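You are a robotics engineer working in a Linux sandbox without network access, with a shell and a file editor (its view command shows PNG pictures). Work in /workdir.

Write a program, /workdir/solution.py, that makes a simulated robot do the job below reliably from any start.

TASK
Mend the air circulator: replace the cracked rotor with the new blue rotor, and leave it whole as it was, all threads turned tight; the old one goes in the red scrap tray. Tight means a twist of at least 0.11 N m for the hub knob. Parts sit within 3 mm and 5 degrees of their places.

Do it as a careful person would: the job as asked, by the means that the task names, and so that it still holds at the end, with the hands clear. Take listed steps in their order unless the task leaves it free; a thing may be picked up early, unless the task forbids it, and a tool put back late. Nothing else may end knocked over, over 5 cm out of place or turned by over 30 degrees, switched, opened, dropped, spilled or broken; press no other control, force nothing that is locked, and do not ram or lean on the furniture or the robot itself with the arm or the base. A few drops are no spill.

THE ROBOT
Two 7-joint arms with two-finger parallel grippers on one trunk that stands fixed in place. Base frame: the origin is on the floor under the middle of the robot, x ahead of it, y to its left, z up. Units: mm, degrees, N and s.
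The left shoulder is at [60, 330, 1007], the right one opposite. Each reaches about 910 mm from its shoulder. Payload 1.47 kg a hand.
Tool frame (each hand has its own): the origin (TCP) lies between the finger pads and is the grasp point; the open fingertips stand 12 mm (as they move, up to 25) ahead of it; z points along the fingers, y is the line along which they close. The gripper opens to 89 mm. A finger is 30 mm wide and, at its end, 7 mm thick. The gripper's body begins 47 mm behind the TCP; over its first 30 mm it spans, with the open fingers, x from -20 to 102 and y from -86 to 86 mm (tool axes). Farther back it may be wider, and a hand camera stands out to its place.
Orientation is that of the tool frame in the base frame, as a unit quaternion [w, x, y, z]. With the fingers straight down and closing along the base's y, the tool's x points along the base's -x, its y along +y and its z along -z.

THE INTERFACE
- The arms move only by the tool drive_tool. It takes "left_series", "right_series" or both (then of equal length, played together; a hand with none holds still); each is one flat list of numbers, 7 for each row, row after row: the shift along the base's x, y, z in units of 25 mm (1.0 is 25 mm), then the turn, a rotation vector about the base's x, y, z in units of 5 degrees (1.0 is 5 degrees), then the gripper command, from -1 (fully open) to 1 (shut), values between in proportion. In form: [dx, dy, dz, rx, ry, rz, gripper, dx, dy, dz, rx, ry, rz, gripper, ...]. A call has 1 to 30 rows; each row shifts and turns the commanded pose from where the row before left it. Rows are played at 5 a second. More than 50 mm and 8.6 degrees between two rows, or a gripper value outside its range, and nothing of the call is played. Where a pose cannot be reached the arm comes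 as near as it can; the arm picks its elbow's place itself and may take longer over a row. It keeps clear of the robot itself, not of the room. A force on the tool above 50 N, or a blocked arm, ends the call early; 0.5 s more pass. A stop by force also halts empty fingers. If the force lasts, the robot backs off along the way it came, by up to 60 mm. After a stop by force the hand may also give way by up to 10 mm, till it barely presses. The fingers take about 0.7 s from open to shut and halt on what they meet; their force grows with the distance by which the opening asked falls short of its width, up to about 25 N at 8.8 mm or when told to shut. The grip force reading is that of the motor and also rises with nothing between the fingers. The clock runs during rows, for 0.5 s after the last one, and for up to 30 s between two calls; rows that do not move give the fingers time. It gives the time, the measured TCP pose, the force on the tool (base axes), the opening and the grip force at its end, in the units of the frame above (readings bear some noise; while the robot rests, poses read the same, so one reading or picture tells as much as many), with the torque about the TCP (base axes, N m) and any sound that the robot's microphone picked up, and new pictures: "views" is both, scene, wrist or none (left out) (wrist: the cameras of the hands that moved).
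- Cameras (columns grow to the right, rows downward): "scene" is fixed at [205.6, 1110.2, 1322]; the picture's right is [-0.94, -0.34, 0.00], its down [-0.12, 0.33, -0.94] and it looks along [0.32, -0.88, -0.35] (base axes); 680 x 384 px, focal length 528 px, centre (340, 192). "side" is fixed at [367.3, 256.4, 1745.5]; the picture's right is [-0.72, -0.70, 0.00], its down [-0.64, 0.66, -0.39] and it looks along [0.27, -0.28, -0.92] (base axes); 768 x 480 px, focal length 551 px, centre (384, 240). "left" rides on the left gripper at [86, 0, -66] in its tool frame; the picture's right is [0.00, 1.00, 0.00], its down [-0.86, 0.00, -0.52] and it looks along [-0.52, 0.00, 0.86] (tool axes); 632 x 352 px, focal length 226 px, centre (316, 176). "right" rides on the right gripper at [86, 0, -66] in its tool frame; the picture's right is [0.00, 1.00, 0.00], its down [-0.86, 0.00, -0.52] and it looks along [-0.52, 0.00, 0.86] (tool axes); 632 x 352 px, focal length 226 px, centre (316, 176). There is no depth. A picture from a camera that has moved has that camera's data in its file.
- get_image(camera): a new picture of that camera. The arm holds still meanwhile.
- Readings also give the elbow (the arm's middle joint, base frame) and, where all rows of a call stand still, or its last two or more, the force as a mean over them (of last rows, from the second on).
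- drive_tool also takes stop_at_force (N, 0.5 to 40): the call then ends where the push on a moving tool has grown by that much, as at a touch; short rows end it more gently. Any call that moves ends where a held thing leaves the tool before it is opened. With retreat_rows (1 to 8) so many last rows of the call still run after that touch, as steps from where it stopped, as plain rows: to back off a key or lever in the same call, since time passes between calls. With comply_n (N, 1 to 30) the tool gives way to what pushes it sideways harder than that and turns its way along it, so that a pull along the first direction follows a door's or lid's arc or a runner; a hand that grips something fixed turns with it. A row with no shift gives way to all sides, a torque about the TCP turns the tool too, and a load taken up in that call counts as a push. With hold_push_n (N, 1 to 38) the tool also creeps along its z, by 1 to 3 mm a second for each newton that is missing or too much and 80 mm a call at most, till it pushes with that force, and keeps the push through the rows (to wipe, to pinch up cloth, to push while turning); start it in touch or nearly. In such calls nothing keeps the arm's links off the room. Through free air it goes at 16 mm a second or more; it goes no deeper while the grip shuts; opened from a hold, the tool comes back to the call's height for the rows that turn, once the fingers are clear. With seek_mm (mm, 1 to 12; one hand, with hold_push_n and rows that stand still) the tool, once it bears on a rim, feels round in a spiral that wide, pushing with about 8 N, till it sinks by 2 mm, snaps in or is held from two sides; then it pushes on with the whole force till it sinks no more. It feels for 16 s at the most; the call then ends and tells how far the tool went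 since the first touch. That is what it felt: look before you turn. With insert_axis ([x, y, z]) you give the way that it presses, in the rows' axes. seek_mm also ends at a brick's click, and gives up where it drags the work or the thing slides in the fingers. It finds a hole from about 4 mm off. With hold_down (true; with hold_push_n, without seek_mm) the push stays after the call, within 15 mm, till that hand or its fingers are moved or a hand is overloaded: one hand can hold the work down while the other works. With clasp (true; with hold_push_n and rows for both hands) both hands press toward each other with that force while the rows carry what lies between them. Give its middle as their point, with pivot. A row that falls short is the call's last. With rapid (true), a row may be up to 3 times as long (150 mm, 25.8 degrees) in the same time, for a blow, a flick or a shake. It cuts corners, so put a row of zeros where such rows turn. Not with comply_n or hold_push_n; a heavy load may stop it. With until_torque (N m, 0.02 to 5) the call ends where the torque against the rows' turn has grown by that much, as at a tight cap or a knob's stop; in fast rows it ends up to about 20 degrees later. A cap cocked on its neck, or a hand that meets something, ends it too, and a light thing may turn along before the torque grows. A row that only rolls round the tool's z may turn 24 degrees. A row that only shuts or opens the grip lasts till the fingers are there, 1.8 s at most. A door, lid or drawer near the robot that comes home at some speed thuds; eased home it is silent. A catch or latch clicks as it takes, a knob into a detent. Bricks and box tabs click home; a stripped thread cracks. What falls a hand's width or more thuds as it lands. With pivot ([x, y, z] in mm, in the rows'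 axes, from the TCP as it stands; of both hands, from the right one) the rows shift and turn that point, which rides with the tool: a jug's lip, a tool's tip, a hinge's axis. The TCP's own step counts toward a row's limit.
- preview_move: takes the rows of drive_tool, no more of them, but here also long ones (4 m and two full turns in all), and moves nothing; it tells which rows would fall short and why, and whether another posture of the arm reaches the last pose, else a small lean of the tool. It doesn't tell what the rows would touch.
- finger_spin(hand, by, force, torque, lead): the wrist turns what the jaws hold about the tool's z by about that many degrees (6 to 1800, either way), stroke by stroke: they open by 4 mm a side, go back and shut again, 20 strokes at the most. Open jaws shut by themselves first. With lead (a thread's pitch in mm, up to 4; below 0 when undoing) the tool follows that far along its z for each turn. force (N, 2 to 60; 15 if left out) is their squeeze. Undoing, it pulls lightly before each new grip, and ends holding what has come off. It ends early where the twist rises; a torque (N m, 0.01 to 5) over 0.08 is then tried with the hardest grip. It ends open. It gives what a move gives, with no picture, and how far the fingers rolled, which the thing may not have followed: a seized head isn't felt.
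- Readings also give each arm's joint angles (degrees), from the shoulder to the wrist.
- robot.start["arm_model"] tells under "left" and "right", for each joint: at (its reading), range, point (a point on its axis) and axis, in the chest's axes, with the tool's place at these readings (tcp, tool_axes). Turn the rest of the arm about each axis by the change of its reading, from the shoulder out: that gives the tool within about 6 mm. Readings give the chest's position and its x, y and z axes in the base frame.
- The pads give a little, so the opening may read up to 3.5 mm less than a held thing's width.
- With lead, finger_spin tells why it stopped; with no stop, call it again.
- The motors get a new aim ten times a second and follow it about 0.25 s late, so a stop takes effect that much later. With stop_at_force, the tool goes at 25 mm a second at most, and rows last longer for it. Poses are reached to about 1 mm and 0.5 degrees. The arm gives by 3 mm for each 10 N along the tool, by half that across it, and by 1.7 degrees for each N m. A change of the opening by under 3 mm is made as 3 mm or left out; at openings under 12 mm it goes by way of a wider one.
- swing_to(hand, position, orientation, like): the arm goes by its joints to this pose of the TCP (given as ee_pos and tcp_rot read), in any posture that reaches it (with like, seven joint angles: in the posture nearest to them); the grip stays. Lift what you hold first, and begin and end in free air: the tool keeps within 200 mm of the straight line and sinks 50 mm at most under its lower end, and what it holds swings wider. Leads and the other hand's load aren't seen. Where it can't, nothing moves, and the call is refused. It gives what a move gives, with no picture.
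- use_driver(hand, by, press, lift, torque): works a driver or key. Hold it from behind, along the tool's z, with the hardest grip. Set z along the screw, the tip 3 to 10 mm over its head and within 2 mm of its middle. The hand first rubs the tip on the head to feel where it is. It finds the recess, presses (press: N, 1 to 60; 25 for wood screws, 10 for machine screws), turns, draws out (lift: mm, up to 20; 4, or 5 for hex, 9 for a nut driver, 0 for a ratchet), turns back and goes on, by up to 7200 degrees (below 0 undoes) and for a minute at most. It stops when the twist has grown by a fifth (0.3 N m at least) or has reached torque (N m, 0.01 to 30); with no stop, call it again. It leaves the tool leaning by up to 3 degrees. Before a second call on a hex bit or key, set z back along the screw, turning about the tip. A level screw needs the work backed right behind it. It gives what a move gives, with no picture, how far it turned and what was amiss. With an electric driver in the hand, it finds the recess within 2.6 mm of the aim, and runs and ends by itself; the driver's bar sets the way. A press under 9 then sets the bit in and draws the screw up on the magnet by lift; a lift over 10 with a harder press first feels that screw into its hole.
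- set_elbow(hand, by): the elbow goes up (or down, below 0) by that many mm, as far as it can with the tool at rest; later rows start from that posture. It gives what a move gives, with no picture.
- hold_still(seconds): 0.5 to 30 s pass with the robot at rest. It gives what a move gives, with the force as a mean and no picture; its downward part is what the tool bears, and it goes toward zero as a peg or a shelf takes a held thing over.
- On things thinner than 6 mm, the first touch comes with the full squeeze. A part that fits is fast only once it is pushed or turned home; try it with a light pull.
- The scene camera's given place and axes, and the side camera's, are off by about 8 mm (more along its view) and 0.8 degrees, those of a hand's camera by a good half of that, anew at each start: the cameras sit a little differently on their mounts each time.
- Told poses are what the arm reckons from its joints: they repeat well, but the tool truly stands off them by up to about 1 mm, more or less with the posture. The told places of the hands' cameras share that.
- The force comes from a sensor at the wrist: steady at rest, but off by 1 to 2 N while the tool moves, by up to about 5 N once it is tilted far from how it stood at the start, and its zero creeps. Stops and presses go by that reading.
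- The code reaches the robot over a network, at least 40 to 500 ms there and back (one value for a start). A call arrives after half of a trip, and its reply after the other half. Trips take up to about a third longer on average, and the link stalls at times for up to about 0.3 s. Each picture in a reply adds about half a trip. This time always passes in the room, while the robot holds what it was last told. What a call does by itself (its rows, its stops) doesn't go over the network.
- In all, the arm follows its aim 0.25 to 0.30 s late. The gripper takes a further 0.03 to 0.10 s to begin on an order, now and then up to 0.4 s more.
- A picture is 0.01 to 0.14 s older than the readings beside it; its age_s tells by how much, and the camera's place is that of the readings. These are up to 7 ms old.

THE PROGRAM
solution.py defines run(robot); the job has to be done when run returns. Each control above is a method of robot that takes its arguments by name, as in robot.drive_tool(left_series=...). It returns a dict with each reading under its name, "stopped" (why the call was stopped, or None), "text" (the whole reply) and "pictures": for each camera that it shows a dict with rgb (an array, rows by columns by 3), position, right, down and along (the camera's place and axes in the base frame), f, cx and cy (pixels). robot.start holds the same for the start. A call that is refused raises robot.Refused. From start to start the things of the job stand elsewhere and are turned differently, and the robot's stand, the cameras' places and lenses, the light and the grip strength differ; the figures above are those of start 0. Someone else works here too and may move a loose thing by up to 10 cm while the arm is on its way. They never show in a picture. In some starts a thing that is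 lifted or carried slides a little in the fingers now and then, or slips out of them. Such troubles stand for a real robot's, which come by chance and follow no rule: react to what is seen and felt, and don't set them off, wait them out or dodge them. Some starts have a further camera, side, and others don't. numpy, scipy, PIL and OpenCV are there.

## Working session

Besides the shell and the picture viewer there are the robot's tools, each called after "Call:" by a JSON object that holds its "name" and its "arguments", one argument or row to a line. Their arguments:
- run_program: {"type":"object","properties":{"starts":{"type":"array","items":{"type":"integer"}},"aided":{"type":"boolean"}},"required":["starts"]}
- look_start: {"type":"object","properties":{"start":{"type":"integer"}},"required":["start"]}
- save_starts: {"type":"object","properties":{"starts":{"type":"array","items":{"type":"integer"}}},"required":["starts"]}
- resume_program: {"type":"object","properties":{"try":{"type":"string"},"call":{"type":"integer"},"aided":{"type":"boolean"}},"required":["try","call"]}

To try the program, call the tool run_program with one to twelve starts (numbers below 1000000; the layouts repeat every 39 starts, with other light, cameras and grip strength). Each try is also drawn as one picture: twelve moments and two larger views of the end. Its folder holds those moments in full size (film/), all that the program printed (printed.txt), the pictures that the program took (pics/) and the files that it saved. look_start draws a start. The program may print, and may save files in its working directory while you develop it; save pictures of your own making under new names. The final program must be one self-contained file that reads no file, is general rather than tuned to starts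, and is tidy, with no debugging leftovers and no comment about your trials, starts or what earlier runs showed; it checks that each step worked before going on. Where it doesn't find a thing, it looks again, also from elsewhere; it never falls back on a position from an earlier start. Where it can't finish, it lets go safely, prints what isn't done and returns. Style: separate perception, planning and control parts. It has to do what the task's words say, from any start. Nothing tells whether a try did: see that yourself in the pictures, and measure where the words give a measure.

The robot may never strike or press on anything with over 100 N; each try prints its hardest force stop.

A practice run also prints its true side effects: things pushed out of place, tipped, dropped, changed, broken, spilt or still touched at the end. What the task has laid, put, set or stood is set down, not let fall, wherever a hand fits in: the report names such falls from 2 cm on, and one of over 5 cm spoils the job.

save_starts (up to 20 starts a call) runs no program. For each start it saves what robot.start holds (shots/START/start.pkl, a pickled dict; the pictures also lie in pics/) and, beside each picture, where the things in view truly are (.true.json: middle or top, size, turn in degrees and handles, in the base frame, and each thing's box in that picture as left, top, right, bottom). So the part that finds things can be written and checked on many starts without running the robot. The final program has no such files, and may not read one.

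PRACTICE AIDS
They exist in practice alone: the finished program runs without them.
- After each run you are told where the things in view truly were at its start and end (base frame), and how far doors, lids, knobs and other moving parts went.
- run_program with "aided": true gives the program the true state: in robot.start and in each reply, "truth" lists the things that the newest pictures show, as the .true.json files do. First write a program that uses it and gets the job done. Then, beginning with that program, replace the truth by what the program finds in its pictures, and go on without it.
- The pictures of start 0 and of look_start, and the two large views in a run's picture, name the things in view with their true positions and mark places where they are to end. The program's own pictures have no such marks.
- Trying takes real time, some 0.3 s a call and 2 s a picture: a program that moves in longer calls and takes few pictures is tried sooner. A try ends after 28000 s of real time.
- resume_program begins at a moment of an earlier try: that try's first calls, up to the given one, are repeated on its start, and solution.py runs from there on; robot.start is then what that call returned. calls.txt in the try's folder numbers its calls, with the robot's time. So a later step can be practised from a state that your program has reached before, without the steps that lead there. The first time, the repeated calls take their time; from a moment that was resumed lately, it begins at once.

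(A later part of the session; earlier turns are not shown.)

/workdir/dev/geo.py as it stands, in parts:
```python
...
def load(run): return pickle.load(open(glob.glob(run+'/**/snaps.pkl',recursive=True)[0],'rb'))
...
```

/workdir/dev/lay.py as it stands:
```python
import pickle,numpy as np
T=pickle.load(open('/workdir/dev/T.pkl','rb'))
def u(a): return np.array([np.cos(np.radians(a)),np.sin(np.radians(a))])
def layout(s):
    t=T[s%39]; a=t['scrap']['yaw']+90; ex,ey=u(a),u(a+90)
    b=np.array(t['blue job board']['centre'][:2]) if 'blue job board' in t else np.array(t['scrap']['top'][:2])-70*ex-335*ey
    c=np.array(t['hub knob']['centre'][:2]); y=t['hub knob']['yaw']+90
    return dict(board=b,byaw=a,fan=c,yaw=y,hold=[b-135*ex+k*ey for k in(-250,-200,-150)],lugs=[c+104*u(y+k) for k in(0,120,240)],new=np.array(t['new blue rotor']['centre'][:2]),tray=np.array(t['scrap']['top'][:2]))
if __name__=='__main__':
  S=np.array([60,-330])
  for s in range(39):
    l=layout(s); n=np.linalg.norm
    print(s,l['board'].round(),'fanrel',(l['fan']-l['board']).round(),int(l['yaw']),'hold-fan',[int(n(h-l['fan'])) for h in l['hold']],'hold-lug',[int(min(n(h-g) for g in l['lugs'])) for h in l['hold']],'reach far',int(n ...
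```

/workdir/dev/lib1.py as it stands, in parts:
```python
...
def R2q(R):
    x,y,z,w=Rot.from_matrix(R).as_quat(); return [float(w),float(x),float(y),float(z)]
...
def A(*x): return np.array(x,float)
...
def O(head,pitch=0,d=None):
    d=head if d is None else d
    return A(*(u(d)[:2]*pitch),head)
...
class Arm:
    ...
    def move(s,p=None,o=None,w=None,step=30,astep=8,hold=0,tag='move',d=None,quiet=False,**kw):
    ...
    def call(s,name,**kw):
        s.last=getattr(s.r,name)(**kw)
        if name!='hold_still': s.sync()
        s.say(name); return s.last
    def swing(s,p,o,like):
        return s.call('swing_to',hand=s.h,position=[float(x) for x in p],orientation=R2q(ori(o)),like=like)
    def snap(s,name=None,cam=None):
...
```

View /workdir/start0/pics/000_side.png

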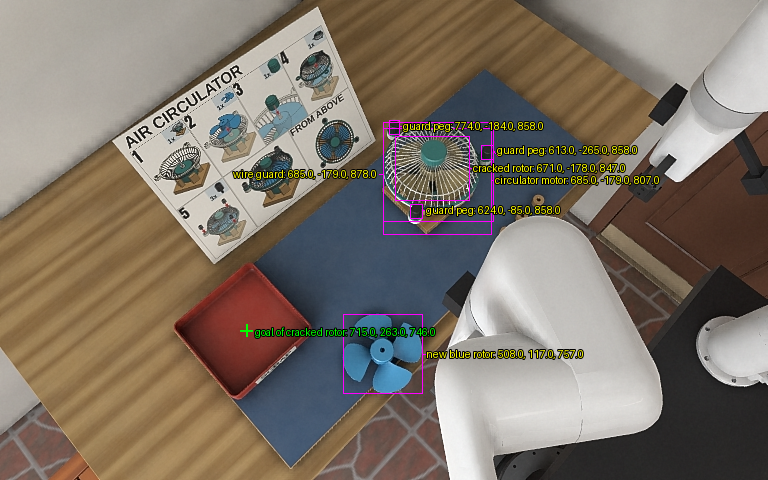

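```bash
cd /workdir; python dev/lay.py; cat dev/snapm.py dev/crop.py dev/mont.py; python - <<'E'
import pickle,glob
for r in sorted(glob.glob('runs/*')):
    f=glob.glob(r+'/**/snaps.pkl',recursive=True)
    if f: print(r,[d['name'] for d in pickle.load(open(f[0],'rb'))])
E
```

```text
0 [639. -71.] fanrel [  32. -107.] -3 hold-fan [221, 192, 174] hold-lug [126, 113, 122] reach far 729 new 632 hold 439
1 [641. -93.] fanrel [ -23. -173.] 37 hold-fan [137, 117, 117] hold-lug [116, 67, 23] reach far 653 new 648 hold 441
2 [700. -60.] fanrel [-49. -87.] 43 hold-fan [184, 142, 106] hold-lug [125, 110, 94] reach far 713 new 711 hold 505
3 [ 700. -110.] fanrel [-56. -74.] 15 hold-fan [192, 148, 109] hold-lug [91, 58, 57] reach far 705 new 681 hold 505
4 [638. -80.] fanrel [-47. -84.] 52 hold-fan [187, 145, 110] hold-lug [144, 128, 81] reach far 644 new 652 hold 443
5 [ 683. -114.] fanrel [-33. -66.] -22 hold-fan [210, 168, 132] hold-lug [121, 72, 28] reach far 695 new 663 hold 489
6 [497. -58.] fanrel [-13. -98.] 47 hold-fan [194, 159, 132] hold-lug [161, 127, 78] reach far 554 new 567 hold 302
7 [381. -36.] fanrel [ -21. -156.] -43 hold-fan [147, 122, 114] hold-lug [65, 19, 39] reach far 381 new 534 hold 191
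8 [700. -10.] fanrel [ -8. -39.] -21 hold-fan [246, 205, 168] hold-lug [152, 106, 64] reach far 768 new 743 hold 509
9 [634. -94.] fanrel [-66. -79.] -17 hold-fan [183, 139, 99] hold-lug [97, 47, 5] reach far 620 new 605 hold 434
10 [644. -81.] fanrel [  -1. -179.] 6 hold-fan [149, 132, 134] hold-lug [90, 113, 90] reach far 691 new 664 hold 453
11 [638. -84.] fanrel [-65. -31.] -9 hold-fan [229, 182, 137] hold-lug [136, 86, 36] reach far 646 new 679 hold 438
12 [586. -15.] fanrel [-43. -83.] -34 hold-fan [190, 149, 114] hold-lug [119, 69, 19] reach far 595 new 647 hold 392
13 [632. -37.] fanrel [ -33. -199.] 13 hold-fan [114, 102, 113] hold-lug [86, 83, 41] reach far 651 new 676 hold 439
14 [587. -41.] fanrel [-10. -72.] -5 hold-fan [218, 179, 148] hold-lug [114, 79, 68] reach far 654 new 684 hold 389
15 [698. -59.] fanrel [ -55. -195.] -4 hold-fan [97, 80, 91] hold-lug [38, 84, 59] reach far 690 new 710 hold 503
16 [585.  21.] fanrel [ -4. -77.] 30 hold-fan [217, 180, 150] hold-lug [150, 135, 129] reach far 692 new 688 hold 399
17 [700. -60.] fanrel [-46. -70.] -49 hold-fan [200, 157, 119] hold-lug [160, 110, 61] reach far 673 new 711 hold 505
18 [484. -25.] fanrel [ -41. -112.] 49 hold-fan [167, 129, 102] hold-lug [137, 105, 55] reach far 526 new 603 hold 290
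19 [633. -46.] fanrel [-61. -25.] -3 hold-fan [235, 189, 144] hold-lug [137, 87, 40] reach far 666 new 672 hold 435
20 [496. -44.] fanrel [  -9. -166.] 3 hold-fan [151, 130, 127] hold-lug [79, 98, 99] reach far 545 new 578 hold 303
21 [ 687. -100.] fanrel [ 11. -54.] -4 hold-fan [243, 205, 174] hold-lug [139, 104, 86] reach far 760 new 638 hold 496
22 [689. -55.] fanrel [  11. -100.] 20 hold-fan [210, 178, 155] hold-lug [139, 131, 133] reach far 767 new 724 hold 490
23 [500. -60.] fanrel [-33. -93.] -41 hold-fan [187, 147, 116] hold-lug [123, 73, 23] reach far 497 new 568 hold 305
24 [631.  -8.] fanrel [ -44. -104.] -38 hold-fan [172, 132, 101] hold-lug [107, 57, 8] reach far 628 new 728 hold 441
25 [591. -51.] fanrel [-36. -82.] -7 hold-fan [194, 153, 119] hold-lug [92, 49, 36] reach far 625 new 594 hold 401
26 [637. -93.] fanrel [ -49. -101.] -30 hold-fan [172, 131, 98] hold-lug [97, 47, 5] reach far 623 new 641 hold 442
27 [ 650. -110.] fanrel [-77. -74.] -9 hold-fan [185, 138, 95] hold-lug [95, 45, 8] reach far 629 new 641 hold 455
28 [635. -73.] fanrel [-47. -99.] -32 hold-fan [174, 134, 102] hold-lug [99, 49, 1] reach far 624 new 657 hold 435
29 [ 685. -100.] fanrel [ -19. -107.] -25 hold-fan [184, 149, 125] hold-lug [87, 45, 38] reach far 704 new 679 hold 486
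30 [ 650. -110.] fanrel [   5. -107.] -26 hold-fan [200, 168, 146] hold-lug [100, 64, 55] reach far 691 new 655 hold 455
31 [700. -60.] fanrel [-17. -86.] 24 hold-fan [202, 164, 134] hold-lug [123, 107, 114] reach far 752 new 711 hold 505
32 [ 695. -100.] fanrel [-36. -43.] -5 hold-fan [229, 185, 145] hold-lug [128, 81, 44] reach far 724 new 683 hold 500
33 [ 695. -102.] fanrel [  11. -107.] -15 hold-fan [204, 173, 152] hold-lug [100, 75, 78] reach far 752 new 696 hold 500
34 [600. -60.] fanrel [ -47. -120.] 13 hold-fan [156, 118, 92] hold-lug [65, 60, 90] reach far 619 new 636 hold 405
35 [630. -42.] fanrel [ 24. -64.] -7 hold-fan [245, 210, 181] hold-lug [142, 111, 98] reach far 728 new 687 hold 432
36 [638. -15.] fanrel [ -40. -205.] -13 hold-fan [105, 95, 109] hold-lug [39, 84, 78] reach far 645 new 660 hold 447
37 [584. -36.] fanrel [  -8. -103.] 21 hold-fan [194, 159, 135] hold-lug [119, 110, 121] reach far 654 new 697 hold 391
38 [ 696. -119.] fanrel [-15. -43.] 14 hold-fan [239, 197, 160] hold-lug [140, 107, 91] reach far 747 new 672 hold 502
import pickle,cv2,numpy as np,sys,glob
# snapm.py rundir out cols scale [names...]
L=pickle.load(open(glob.glob(sys.argv[1]+'/**/snaps.pkl',recursive=True)[0],'rb'))
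n=int(sys.argv[3]); sc=float(sys.argv[4]); names=sys.argv[5:]
ims=[]
for i,d in enumerate(L):
    if names and d['name'] not in names and str(i) not in names: continue
    im=cv2.resize(d['rgb'][:,:,::-1],(int(632*sc),int(352*sc)),interpolation=cv2.INTER_CUBIC)
    cv2.putText(im,f"{i} {d['name']}",(5,22),0,0.7,(0,255,255),2); ims.append(im)
while len(ims)%n: ims.append(ims[0]*0)
cv2.imwrite(sys.argv[2],np.vstack([np.hstack(ims[i:i+n]) for i in range(0,len(ims),n)]))
import pickle,cv2,numpy as np,sys,glob
# crop.py rundir out cols scale name:x0,y0,w,h ...
L=pickle.load(open(glob.glob(sys.argv[1]+'/**/snaps.pkl',recursive=True)[0],'rb'))
n=int(sys.argv[3]); sc=float(sys.argv[4]); ims=[]
for a in sys.argv[5:]:
    nm,box=a.split(':'); x,y,w,h=map(int,box.split(','))
    d=[d for i,d in enumerate(L) if d['name']==nm or str(i)==nm][-1]
    im=cv2.resize(d['rgb'][y:y+h,x:x+w,::-1],None,fx=sc,fy=sc,interpolation=cv2.INTER_CUBIC)
    cv2.putText(im,nm,(5,22),0,0.7,(0,255,255),2); ims.append(im)
H=max(i.shape[0] for i in ims);W=max(i.shape[1] for i in ims)
ims=[cv2.copyMakeBorder(i,0,H-i.shape[0],0,W-i.shape[1],0) for i in ims]
while len(ims)%n: ims.append(ims[0]*0)
cv2.imwrite(sys.argv[2],np.vstack([np.hstack(ims[i:i+n]) for i in range(0,len(ims),n)]))
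import pickle,cv2,numpy as np,sys
cam=sys.argv[1]; ids=eval(sys.argv[2]); out=sys.argv[3]
ims=[]
for s in ids:
    st=pickle.load(open(f'shots/{s}/start.pkl','rb'))
    if cam in st['pictures']:
        im=st['pictures'][cam]['rgb'][:,:,::-1].copy()
        cv2.putText(im,str(s),(5,25),0,0.8,(0,255,255),2); ims.append(im)
n=3
while len(ims)%n: ims.append(ims[0]*0)
cv2.imwrite(out,np.vstack([np.hstack(ims[i:i+n]) for i in range(0,len(ims),n)]))
runs/003_start0 ['rot1', 'rot2', 'rot3', 'rot4', 'fan1', 'fan2', 'peg1', 'peg2', 'hold1', 'hold2']
runs/004_start0 ['h0', 'hr0', 'hr90', 'hr180', 'hr270', 'hlow', 'hp-', 'hp+', 'fr0', 'fr90', 'fr180', 'fr270', 'side1', 'side2']
runs/005_start0 ['abovepeg', 'atpeg', 'gripped', 'lifted', 'lifted2', 'pegside']
runs/006_start0 ['above0', 'grip0', 'up0', 'overhold0', 'inhold0', 'above1', 'grip1', 'up1', 'overhold1', 'inhold1', 'above2', 'grip2', 'up2', 'overhold2', 'inhold2', 'guard', 'guardup', 'guardover', 'guarddown', 'knob0', 'knob1', 'knob2', 'knob3']
runs/007_start0 ['kg', 'kt', 'k1']
runs/008_start0 ['k1', 'k2', 'k3', 'knobdown', 'old1', 'old2', 'old3']
runs/009_start0 ['k1', 'k2', 'k3', 'knobdown', 'old1', 'old2', 'old3']
runs/010_start0 ['oldup', 'olddown', 'shaft1', 'shaft2', 'shaft3', 'new1', 'newgrip', 'newover', 'newon']
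runs/011_start0 ['newdone', 'k', 'kgrip', 'kover', 'kon', 'k1', 'k1', 'k1']
runs/012_start0 ['t', 't', 't', 't', 't', 't', 't', 't', 't', 't']
runs/013_start0 ['t', 't', 't', 't', 't', 't', 't', 't', 't']
runs/014_start0 ['g', 'gover', 'gon', 'gon', 'gon', 'gon', 'gon', 'gon', 'gon', 'gdone', 'pg', 'pover', 'pin', 'pdone', 'pg', 'pover', 'pin', 'pdone', 'pg', 'pover', 'pin', 'pdone']
runs/015_start0 ['a', 'b', 'c', 'd', 'e']
runs/016_start0 ['a', 'b', 'b', 'd', 'e']
runs/017_start0 ['0']
runs/018_start0 ['0', '25', 'up', 'over', 'over2', 'over3']
```

```bash
cd /workdir; python - <<'E'
import pickle
T=pickle.load(open('dev/T.pkl','rb'))
for k,v in T[0].items(): print(k,v)
st=pickle.load(open('shots/0/start.pkl','rb'))
print([k for k in st]); print(st['arm_model'])
print(st['text'])
E
```

```text
circulator motor {'name': 'circulator motor', 'centre': [685.0, -179.0, 807.0], 'size': [205.0, 205.0, 131.0], 'yaw': -93.0, 'tilt': 0, 'foot_top_z': [742.0, 873.0], 'box': [132, 191, 240, 268]}
new blue rotor {'name': 'new blue rotor', 'centre': [508.0, 117.0, 757.0], 'size': [142.0, 142.0, 30.0], 'yaw': 53.0, 'tilt': 0, 'foot_top_z': [742.0, 772.0], 'box': [297, 122, 365, 185]}
wire guard {'name': 'wire guard', 'centre': [685.0, -179.0, 878.0], 'size': [205.0, 205.0, 57.0], 'yaw': -93.0, 'tilt': 0, 'foot_top_z': [850.0, 907.0], 'box': [129, 214, 236, 272]}
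hub knob {'name': 'hub knob', 'centre': [671.0, -178.0, 873.0], 'size': [28.0, 28.0, 22.0], 'yaw': -93.0, 'tilt': 0, 'foot_top_z': [862.0, 884.0]}
cracked rotor {'name': 'cracked rotor', 'centre': [671.0, -178.0, 847.0], 'size': [142.0, 142.0, 30.0], 'yaw': -93.0, 'tilt': 0, 'foot_top_z': [832.0, 862.0], 'box': [158, 219, 227, 256]}
scrap {'name': 'scrap', 'top': [715.0, 263.0, 746.0], 'size': [174.0, 174.0], 'yaw': -91.0}
pegs [[774.0, -184.0, 858.0], [624.0, -85.0, 858.0], [613.0, -265.0, 858.0]]
['stopped', 'text', 'time', 'left_ee_pos', 'left_tcp_rot', 'left_contact_force', 'left_moment', 'left_width', 'left_finger_force', 'left_joint angles', 'left_elbow', 'right_ee_pos', 'right_tcp_rot', 'right_contact_force', 'right_moment', 'right_width', 'right_finger_force', 'right_joint angles', 'right_elbow', 'chest position', 'chest axes', 'pictures', 'arm_model']
{'left': {'at': [38.02, -13.65, -0.76, 106.52, -0.17, 87.15, -142.68], 'range': [[-175.0, 175.0], [-116.0, 118.0], [-175.0, 175.0], [-3.0, 181.0], [-175.0, 175.0], [-95.0, 178.0], [-175.0, 175.0]], 'point': [[60.0, 330.0, 0.0], [60.0, 330.0, 0.0], [5.5, 372.6, 284.7], [46.1, 341.7, 297.1], [321.5, 132.3, 357.4], [321.5, 132.3, 357.4], [381.9, 86.3, 260.4]], 'axis': [[0.0, 0.0, -1.0], [0.6159, 0.7878, 0.0], [0.1859, -0.1453, -0.9718], [0.6058, 0.7956, -0.0031], [-0.7945, 0.6051, 0.05], [0.6059, 0.7955, -0.0001], [0.0004, -0.0001, 1.0]], 'slides': [False, False, False, False, False, False, False], 'tcp': [381.9, 86.3, 110.6], 'tool_axes': [[-1.0, -0.0005, 0.0004], [-0.0005, 1.0, 0.0001], [-0.0004, 0.0001, -1.0]]}, 'right': {'at': [71.43, -48.63, -38.87, 125.72, -28.23, 95.1, -139.45], 'range': [[-175.0, 175.0], [-116.0, 118.0], [-175.0, 175.0], [-3.0, 181.0], [-175.0, 175.0], [-95.0, 178.0], [-175.0, 175.0]], 'point':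 [[60.0, -330.0, 0.0], [60.0, -330.0, 0.0], [-10.0, -538.4, 193.6], [29.8, -523.3, 224.3], [307.9, -332.8, 322.7], [307.9, -332.8, 322.7], [365.5, -283.3, 225.6]], 'axis': [[0.0, 0.0, 1.0], [-0.9479, 0.3185, 0.0], [-0.239, -0.7114, 0.6609], [-0.6059, 0.6411, 0.471], [0.7556, 0.6491, 0.0885], [-0.6516, 0.7586, -0.0003], [-0.0001, -0.0004, -1.0]], 'slides': [False, False, False, False, False, False, False], 'tcp': [365.5, -283.3, 75.8], 'tool_axes': [[-1.0, -0.0019, 0.0001], [-0.0019, 1.0, -0.0004], [-0.0001, -0.0004, -1.0]]}}
time: 0.0
left_ee_pos: [381.7, 86.5, 1117.8]
left_tcp_rot: [0.0, -0.001, 1.0, 0.0]
left_contact_force: [0.0, 0.0, 0.0]
left_moment: [0.0, 0.0, 0.0]
left_width: 88.8
left_finger_force: 0.1
left_joint angles: [38.0, -13.6, -0.8, 106.5, -0.2, 87.2, -142.7]
left_elbow: [46.1, 341.9, 1303.9]
right_ee_pos: [365.7, -283.2, 1082.5]
right_tcp_rot: [0.0, -0.001, 1.0, 0.0]
right_contact_force: [0.0, 0.0, 0.0]
right_moment: [0.0, 0.0, 0.0]
right_width: 88.8
right_finger_force: 0.1
right_joint angles: [71.4, -48.6, -38.9, 125.7, -28.2, 95.1, -139.4]
right_elbow: [30.0, -523.0, 1230.9]
chest position: [-0.1, 0.1, 1007.1]
chest axes: [[1.0, 0.0004, 0.0], [-0.0004, 1.0, 0.0], [0.0, 0.0, 1.0]]
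```

```bash
cd /workdir; python dev/snapm.py runs/006_start0 dev/m1.png 3 1 above0 grip0 up0 overhold0 inhold0 above2 guard guardup guarddown knob0 knob1 knob3; python dev/snapm.py runs/004_start0 dev/m2.png 3 1 h0 hr0 hlow hp- fr0 fr90 fr180 side1 side2
```

```text
(no output)
```

View /workdir/dev/m1.png

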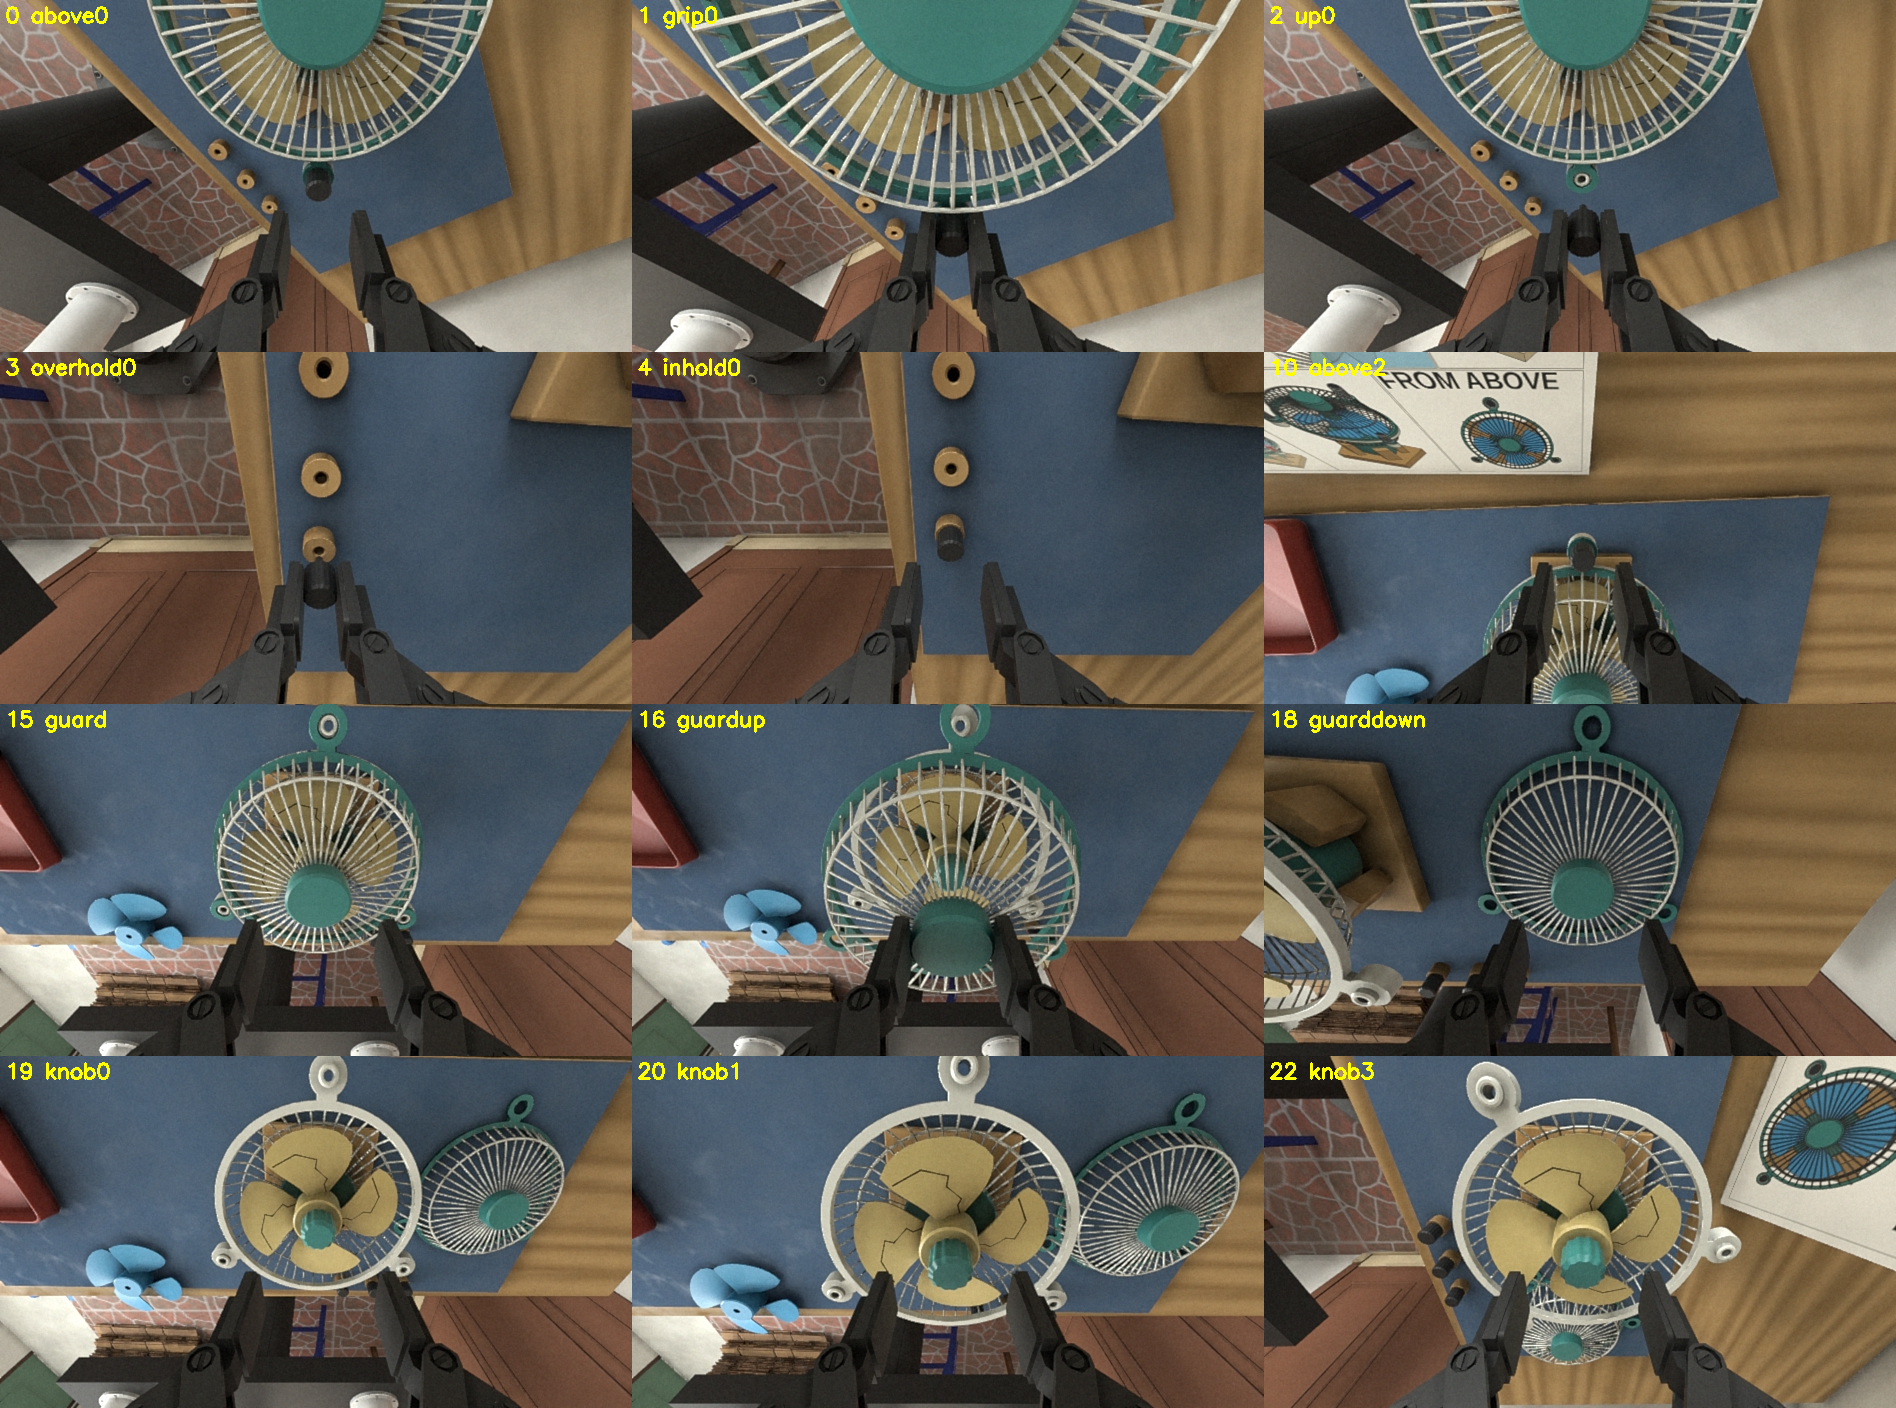

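View /workdir/dev/m2.png

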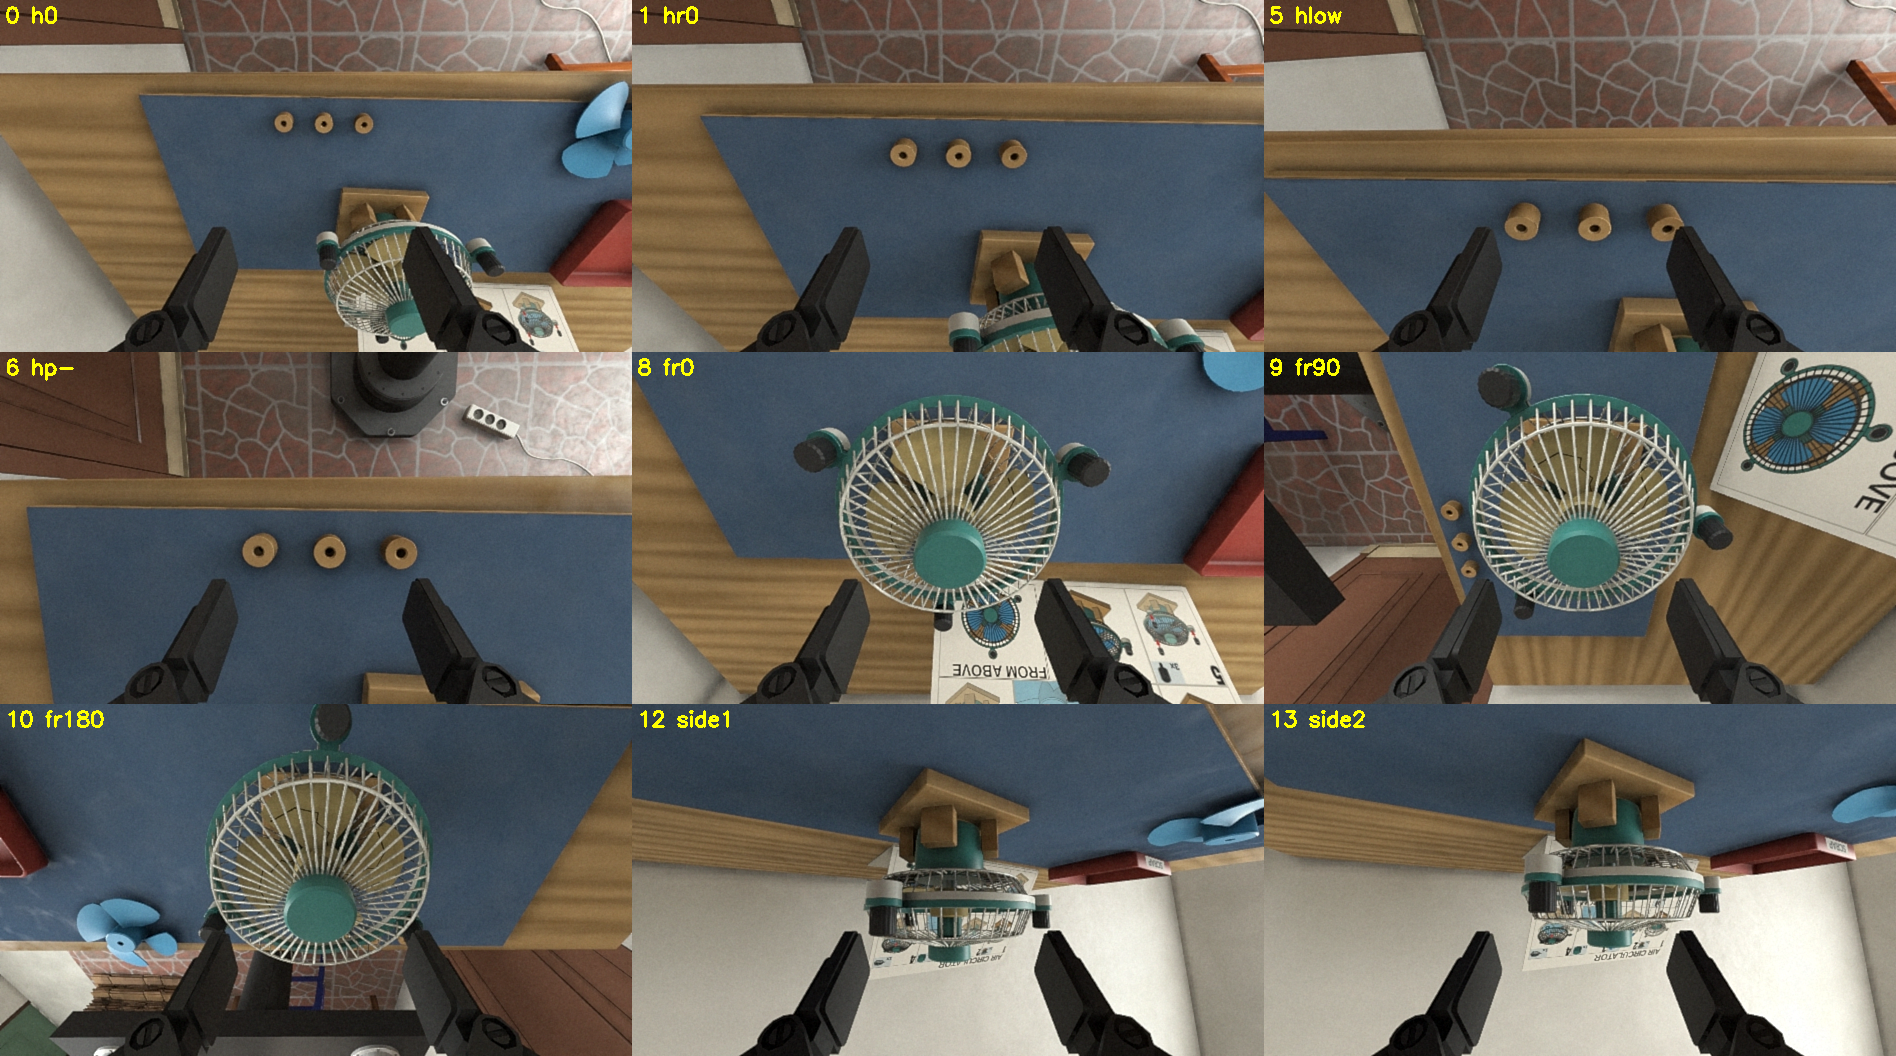

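```bash
cd /workdir; cat > dev/exp1.py <<'E'
import time
def run(robot):
    L=Arm(robot,'left');R=Arm(robot,'right')
    print(time.time())
    L.swing(A(380,380,1130),O(0,35),[-10,0,0,100,0,80,0])
    R.swing(A(430,-250,1130),O(0,35),[10,0,0,100,0,80,0])
    R.snap('s1'); L.snap('l1')
    R.move(A(430,-50,1130)); R.snap('s2')
    if abs(robot.start['left_ee_pos'][1]-86.5)<.2:
        R.move(A(480,-130,980),O(0,0),w=19)
        # left camera looks along -y
        a=np.radians(31.1); z=A(np.sin(a)*0,-np.cos(a),np.sin(a)); x=A(0,np.sin(a),np.cos(a)); y=np.cross(z,x)
        M=np.array([x,y,z]).T; cam=A(490,170,1060)
        L.call('swing_to',hand='left',position=[float(v) for v in cam-M@A(86,0,-66)],orientation=R2q(M))
        L.snap('gside'); R.move(o=O(-90,0)); L.snap('gback'); R.move(w=34,hold=2); L.snap('gback34'); R.move(w=60,hold=2); L.snap('gback60'); R.move(w=89,hold=2); L.snap('gback89')
    print(time.time())
E
cat dev/lib1.py dev/exp1.py > solution.py
```

```text
(no output)
```

Call:
{"name": "run_program", "arguments": {
  "starts": [0,7,8,15],
  "aided": true
}}

```text
start 0: the program crashed; ended at 13 s after 8 calls; force stops 0; side effects: none; picture: runs/019_start0/film.png
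truly, at the start (base frame, mm): circulator motor middle [685.0, -179.0, 807.0], turned -93.0 degrees; new blue rotor middle [508.0, 117.0, 757.0], turned 53.0 degrees; wire guard middle [685.0, -179.0, 878.0], turned -93.0 degrees; hub knob middle [671.0, -178.0, 873.0], turned -93.0 degrees; guard peg middle [774.0, -184.0, 858.0], turned -93.0 degrees; guard peg middle [624.0, -85.0, 858.0], turned -93.0 degrees; guard peg middle [613.0, -265.0, 858.0], turned -93.0 degrees; cracked rotor middle [671.0, -178.0, 847.0], turned -93.0 degrees; scrap top [715.0, 263.0, 746.0], turned -91.0 degrees
truly, at the end (base frame, mm): circulator motor middle [685.0, -179.0, 807.0], turned -93.0 degrees; new blue rotor middle [508.0, 117.0, 757.0], turned 53.0 degrees; wire guard middle [685.0, -179.0, 878.0], turned -93.0 degrees; hub knob middle [671.0, -178.0, 873.0], turned -93.0 degrees; guard peg middle [774.0, -184.0, 858.0], turned -93.0 degrees; guard peg middle [624.0, -85.0, 858.0], turned -93.0 degrees; guard peg middle [613.0, -265.0, 858.0], turned -93.0 degrees; cracked rotor middle [671.0, -178.0, 847.0], turned -93.0 degrees; scrap top [715.0, 263.0, 746.0], turned -91.0 degrees; blue job board middle [638.0, -70.0, 743.0], turned -91.0 degrees
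1798327776.4961061
l swing_to t 3.3 p [379.4, 379.9, 1129.4] o [35.2, 0.1, 0.2] F [-0.2, 0.6, 0.6] M [-0.06, 0.04, -0.05] w 88.8 0.1 j [-17, -58, 2, 147, 13, 57, -19] 
r swing_to t 7.4 p [429.6, -250.1, 1129.4] o [35.1, -0.1, -0.2] F [0.0, 0.0, -0.2] M [0.01, 0.01, 0.03] w 88.8 0.1 j [16, -45, 0, 141, -12, 50, 22] 
r move t 10.2 p [430.4, -49.9, 1130.6] o [35.1, -0.3, -0.2] F [-0.2, 0.1, -0.1] M [0.0, -0.02, 0.02] w 88.8 0.1 j [14, -25, 27, 123, -14, 53, 47] 
r move t 12.5 p [481.2, -129.8, 980.7] o [-0.3, -0.0, 0.2] F [0.2, 0.1, -0.3] M [-0.02, 0.02, 0.0] w 18.9 0.1 j [11, -1, 13, 115, 0, 65, 24] 
Traceback (most recent call last):
  File "solution.py", line 90, in run
    L.call('swing_to',hand='left',position=[float(v) for v in cam-M@A(86,0,-66)],orientation=R2q(M))
    ~~~~~~^^^^^^^^^^^^^^^^^^^^^^^^^^^^^^^^^^^^^^^^^^^^^^^^^^^^^^^^^^^^^^^^^^^^^^^^^^^^^^^^^^^^^^^^^^
  File "solution.py", line 57, in call
    s.last=getattr(s.r,name)(**kw)
           ~~~~~~~~~~~~~~~~~^^^^^^
Refused: it found no way there; nothing moved

start 7: the program ran to its end; ended at 9 s after 6 calls; force stops 0; side effects: none; picture: runs/019_start7/film.png
truly, at the start (base frame, mm): circulator motor middle [370.0, -202.0, 807.0], turned -133.0 degrees; new blue rotor middle [266.0, 163.0, 757.0], turned 1.0 degrees; wire guard middle [370.0, -202.0, 878.0], turned -133.0 degrees; hub knob middle [360.0, -192.0, 873.0], turned -133.0 degrees; guard peg middle [436.0, -263.0, 858.0], turned -133.0 degrees; guard peg middle [383.0, -91.0, 858.0], turned -133.0 degrees; guard peg middle [260.0, -223.0, 858.0], turned -133.0 degrees; cracked rotor middle [360.0, -192.0, 847.0], turned -133.0 degrees; scrap top [454.0, 298.0, 746.0], turned -90.0 degrees; blue job board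 middle [381.0, -36.0, 743.0], turned -90.0 degrees; circulator leaflet middle [672.0, -130.0, 863.0], turned -87.0 degrees; red scrap tray middle [454.0, 298.0, 758.0], turned -90.0 degrees
truly, at the end (base frame, mm): circulator motor middle [370.0, -202.0, 807.0], turned -133.0 degrees; new blue rotor middle [266.0, 163.0, 757.0], turned 1.0 degrees; wire guard middle [370.0, -202.0, 878.0], turned -133.0 degrees; hub knob middle [360.0, -192.0, 873.0], turned -133.0 degrees; guard peg middle [436.0, -263.0, 858.0], turned -133.0 degrees; guard peg middle [383.0, -91.0, 858.0], turned -133.0 degrees; guard peg middle [260.0, -223.0, 858.0], turned -133.0 degrees; cracked rotor middle [360.0, -192.0, 847.0], turned -133.0 degrees; scrap top [454.0, 298.0, 746.0], turned -90.0 degrees; blue job board middle [381.0, -36.0, 743.0], turned -90.0 degrees; red scrap tray middle [454.0, 298.0, 758.0], turned -90.0 degrees; circulator leaflet middle [672.0, -130.0, 863.0], turned -87.0 degrees
1798327778.244604
l swing_to t 3.2 p [379.3, 380.5, 1129.5] o [35.2, 0.2, 0.2] F [0.3, -0.3, -0.2] M [0.03, 0.0, 0.03] w 88.9 0.1 j [-18, -57, 2, 147, 13, 57, -19] 
r swing_to t 6.5 p [430.2, -250.2, 1129.9] o [34.8, 0.0, 0.1] F [0.2, 0.3, -0.4] M [-0.05, -0.01, -0.03] w 88.9 0.1 j [17, -45, 0, 141, -12, 51, 22] 
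r move t 8.9 p [430.2, -49.9, 1129.6] o [34.8, -0.0, -0.1] F [-0.3, 0.2, 0.3] M [-0.05, -0.01, -0.02] w 88.9 0.1 j [15, -24, 26, 123, -14, 53, 47] 
1798327782.213152

start 8: the program ran to its end; ended at 11 s after 6 calls; force stops 0; side effects: none; picture: runs/019_start8/film.png
truly, at the start (base frame, mm): circulator motor middle [705.0, -54.0, 807.0], turned -111.0 degrees; new blue rotor middle [618.0, 162.0, 757.0], turned -90.0 degrees; wire guard middle [705.0, -54.0, 878.0], turned -111.0 degrees; hub knob middle [692.0, -49.0, 873.0], turned -111.0 degrees; guard peg middle [790.0, -87.0, 858.0], turned -111.0 degrees; guard peg middle [676.0, 54.0, 858.0], turned -111.0 degrees; guard peg middle [612.0, -115.0, 858.0], turned -111.0 degrees; cracked rotor middle [692.0, -49.0, 847.0], turned -111.0 degrees; scrap top [770.0, 325.0, 746.0], turned -90.0 degrees
truly, at the end (base frame, mm): circulator motor middle [705.0, -54.0, 807.0], turned -111.0 degrees; new blue rotor middle [618.0, 162.0, 757.0], turned -90.0 degrees; wire guard middle [705.0, -54.0, 878.0], turned -111.0 degrees; hub knob middle [692.0, -49.0, 873.0], turned -111.0 degrees; guard peg middle [790.0, -87.0, 858.0], turned -111.0 degrees; guard peg middle [676.0, 54.0, 858.0], turned -111.0 degrees; guard peg middle [612.0, -115.0, 858.0], turned -111.0 degrees; cracked rotor middle [692.0, -49.0, 847.0], turned -111.0 degrees; scrap top [770.0, 325.0, 746.0], turned -90.0 degrees
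1798327778.1023664
l swing_to t 3.4 p [380.2, 379.8, 1129.6] o [34.9, 0.0, 0.1] F [0.3, -0.1, 0.4] M [0.01, 0.08, 0.02] w 88.8 0.1 j [-9, -57, -2, 146, 5, 56, -13] 
r swing_to t 7.5 p [429.7, -250.2, 1129.8] o [35.0, 0.2, 0.2] F [-0.3, 0.4, -0.2] M [-0.05, -0.06, -0.02] w 88.8 0.0 j [17, -45, 0, 141, -13, 50, 22] 
r move t 10.2 p [430.3, -49.9, 1130.2] o [34.9, -0.1, 0.0] F [-0.1, 0.3, -0.2] M [-0.04, -0.06, -0.02] w 88.8 0.1 j [15, -24, 25, 123, -15, 53, 48] 
1798327782.6244044

start 15: the program ran to its end; ended at 10 s after 6 calls; force stops 0; side effects: none; picture: runs/019_start15/film.png
truly, at the start (base frame, mm): circulator motor middle [657.0, -255.0, 807.0], turned -94.0 degrees; new blue rotor middle [616.0, 113.0, 757.0], turned -90.0 degrees; wire guard middle [657.0, -255.0, 878.0], turned -94.0 degrees; hub knob middle [643.0, -254.0, 873.0], turned -94.0 degrees; guard peg middle [746.0, -261.0, 858.0], turned -94.0 degrees; guard peg middle [597.0, -161.0, 858.0], turned -94.0 degrees; guard peg middle [585.0, -341.0, 858.0], turned -94.0 degrees; cracked rotor middle [643.0, -254.0, 847.0], turned -94.0 degrees; scrap top [768.0, 276.0, 746.0], turned -90.0 degrees
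truly, at the end (base frame, mm): circulator motor middle [657.0, -255.0, 807.0], turned -94.0 degrees; new blue rotor middle [616.0, 113.0, 757.0], turned -90.0 degrees; wire guard middle [657.0, -255.0, 878.0], turned -94.0 degrees; hub knob middle [643.0, -254.0, 873.0], turned -94.0 degrees; guard peg middle [746.0, -261.0, 858.0], turned -94.0 degrees; guard peg middle [597.0, -161.0, 858.0], turned -94.0 degrees; guard peg middle [585.0, -341.0, 858.0], turned -94.0 degrees; cracked rotor middle [643.0, -254.0, 847.0], turned -94.0 degrees; scrap top [768.0, 276.0, 746.0], turned -90.0 degrees
1798327777.8210108
l swing_to t 3.2 p [379.7, 380.2, 1130.5] o [35.1, 0.2, 0.4] F [0.1, 0.2, -0.2] M [-0.03, 0.0, -0.03] w 88.8 0.1 j [-17, -57, 2, 146, 13, 57, -19] 
r swing_to t 7.3 p [430.3, -250.4, 1130.0] o [34.9, 0.0, 0.0] F [-0.2, 0.3, -0.2] M [-0.03, -0.04, -0.02] w 88.8 0.1 j [17, -45, 0, 141, -12, 50, 22] 
r move t 9.8 p [430.3, -49.5, 1130.0] o [34.9, -0.1, 0.1] F [0.5, 0.3, -0.3] M [-0.03, 0.03, -0.02] w 88.8 0.0 j [15, -24, 26, 123, -14, 53, 47] 
1798327781.6168811
```

```bash
cd /workdir; ls runs | tail -4; ls runs/019*/ runs/019*/pics
```

```text
019_start0
019_start15
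019_start7
019_start8
runs/019_start0/:
calls.txt
film
film.png
pics
printed.txt
snaps.pkl
solution.py

runs/019_start0/pics:
000_left.json
000_left.png
000_right.json
000_right.png
000_scene.json
000_scene.png
000_side.json
000_side.png
004_right.json
004_right.png
005_left.json
005_left.png
007_right.json
007_right.png

runs/019_start15/:
calls.txt
film
film.png
pics
printed.txt
snaps.pkl
solution.py

runs/019_start15/pics:
000_left.json
000_left.png
000_right.json
000_right.png
000_scene.json
000_scene.png
000_side.json
000_side.png
004_right.json
004_right.png
005_left.json
005_left.png
007_right.json
007_right.png

runs/019_start7/:
calls.txt
film
film.png
pics
printed.txt
snaps.pkl
solution.py

runs/019_start7/pics:
000_left.json
000_left.png
000_right.json
000_right.png
000_scene.json
000_scene.png
000_side.json
000_side.png
004_right.json
004_right.png
005_left.json
005_left.png
007_right.json
007_right.png

runs/019_start8/:
calls.txt
film
film.png
pics
printed.txt
snaps.pkl
solution.py

runs/019_start8/pics:
000_left.json
000_left.png
000_right.json
000_right.png
000_scene.json
000_scene.png
000_side.json
000_side.png
004_right.json
004_right.png
005_left.json
005_left.png
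007_right.json
007_right.png
```

```bash
cd /workdir; python - <<'E'
import cv2,numpy as np,sys
rows=[]
for s in (0,7,8,15):
    rows.append(np.hstack([cv2.imread(f'runs/019_start{s}/pics/{n}.png') for n in ('005_left','007_right' if s==0 else '006_right','004_right')] if 0 else [cv2.imread(f) for f in sorted(__import__('glob').glob(f'runs/019_start{s}/pics/00[1-9]*.png'))]))
cv2.imwrite('dev/m1.png',np.vstack(rows))
sys.path.insert(0,'dev'); from lay import *
for s in range(39):
    t=T[s]; l=layout(s)
    if 'circulator leaflet' in t: x=t['circulator leaflet']; print(s,np.array(x['centre'][:2])-l['board'].round(),np.array(x['centre'][:2])-l['fan'],x['size'],x['yaw'],x['tilt'],x.get('foot_top_z'))
print(set(k for t in T.values() for k in t) if isinstance(T,dict) else set(k for t in T for k in t))
E
cat > dev/exp1.py <<'E'
def run(robot):
    L=Arm(robot,'left');R=Arm(robot,'right')
    L.swing(A(380,380,1130),O(0,35),[-10,0,0,100,0,80,0])
    R.swing(A(430,-250,1130),O(0,35),[10,0,0,100,0,80,0])
    R.move(A(520,-130,980),O(0,0),w=19)
    # left camera looks along -y
    L.move(A(520,200,1100),O(90,-59))
    L.move(A(520,100,1020))
    L.snap('gside'); R.move(o=O(-90,0)); L.snap('gback'); R.move(w=34,hold=2); L.snap('gback34'); R.move(w=60,hold=2); L.snap('gback60'); R.move(w=89,hold=2); L.snap('gback89')
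E
cat dev/lib1.py dev/exp1.py > solution.py
```

```text
7 [291. -94.] [312.  62.] [420.0, 193.0, 265.0] -87.0 0 [730.0, 995.0]
{'red scrap tray', 'new blue rotor', 'pegs', 'wire guard', 'circulator motor', 'hub knob', 'scrap', 'circulator leaflet', 'blue job board', 'cracked rotor'}
```

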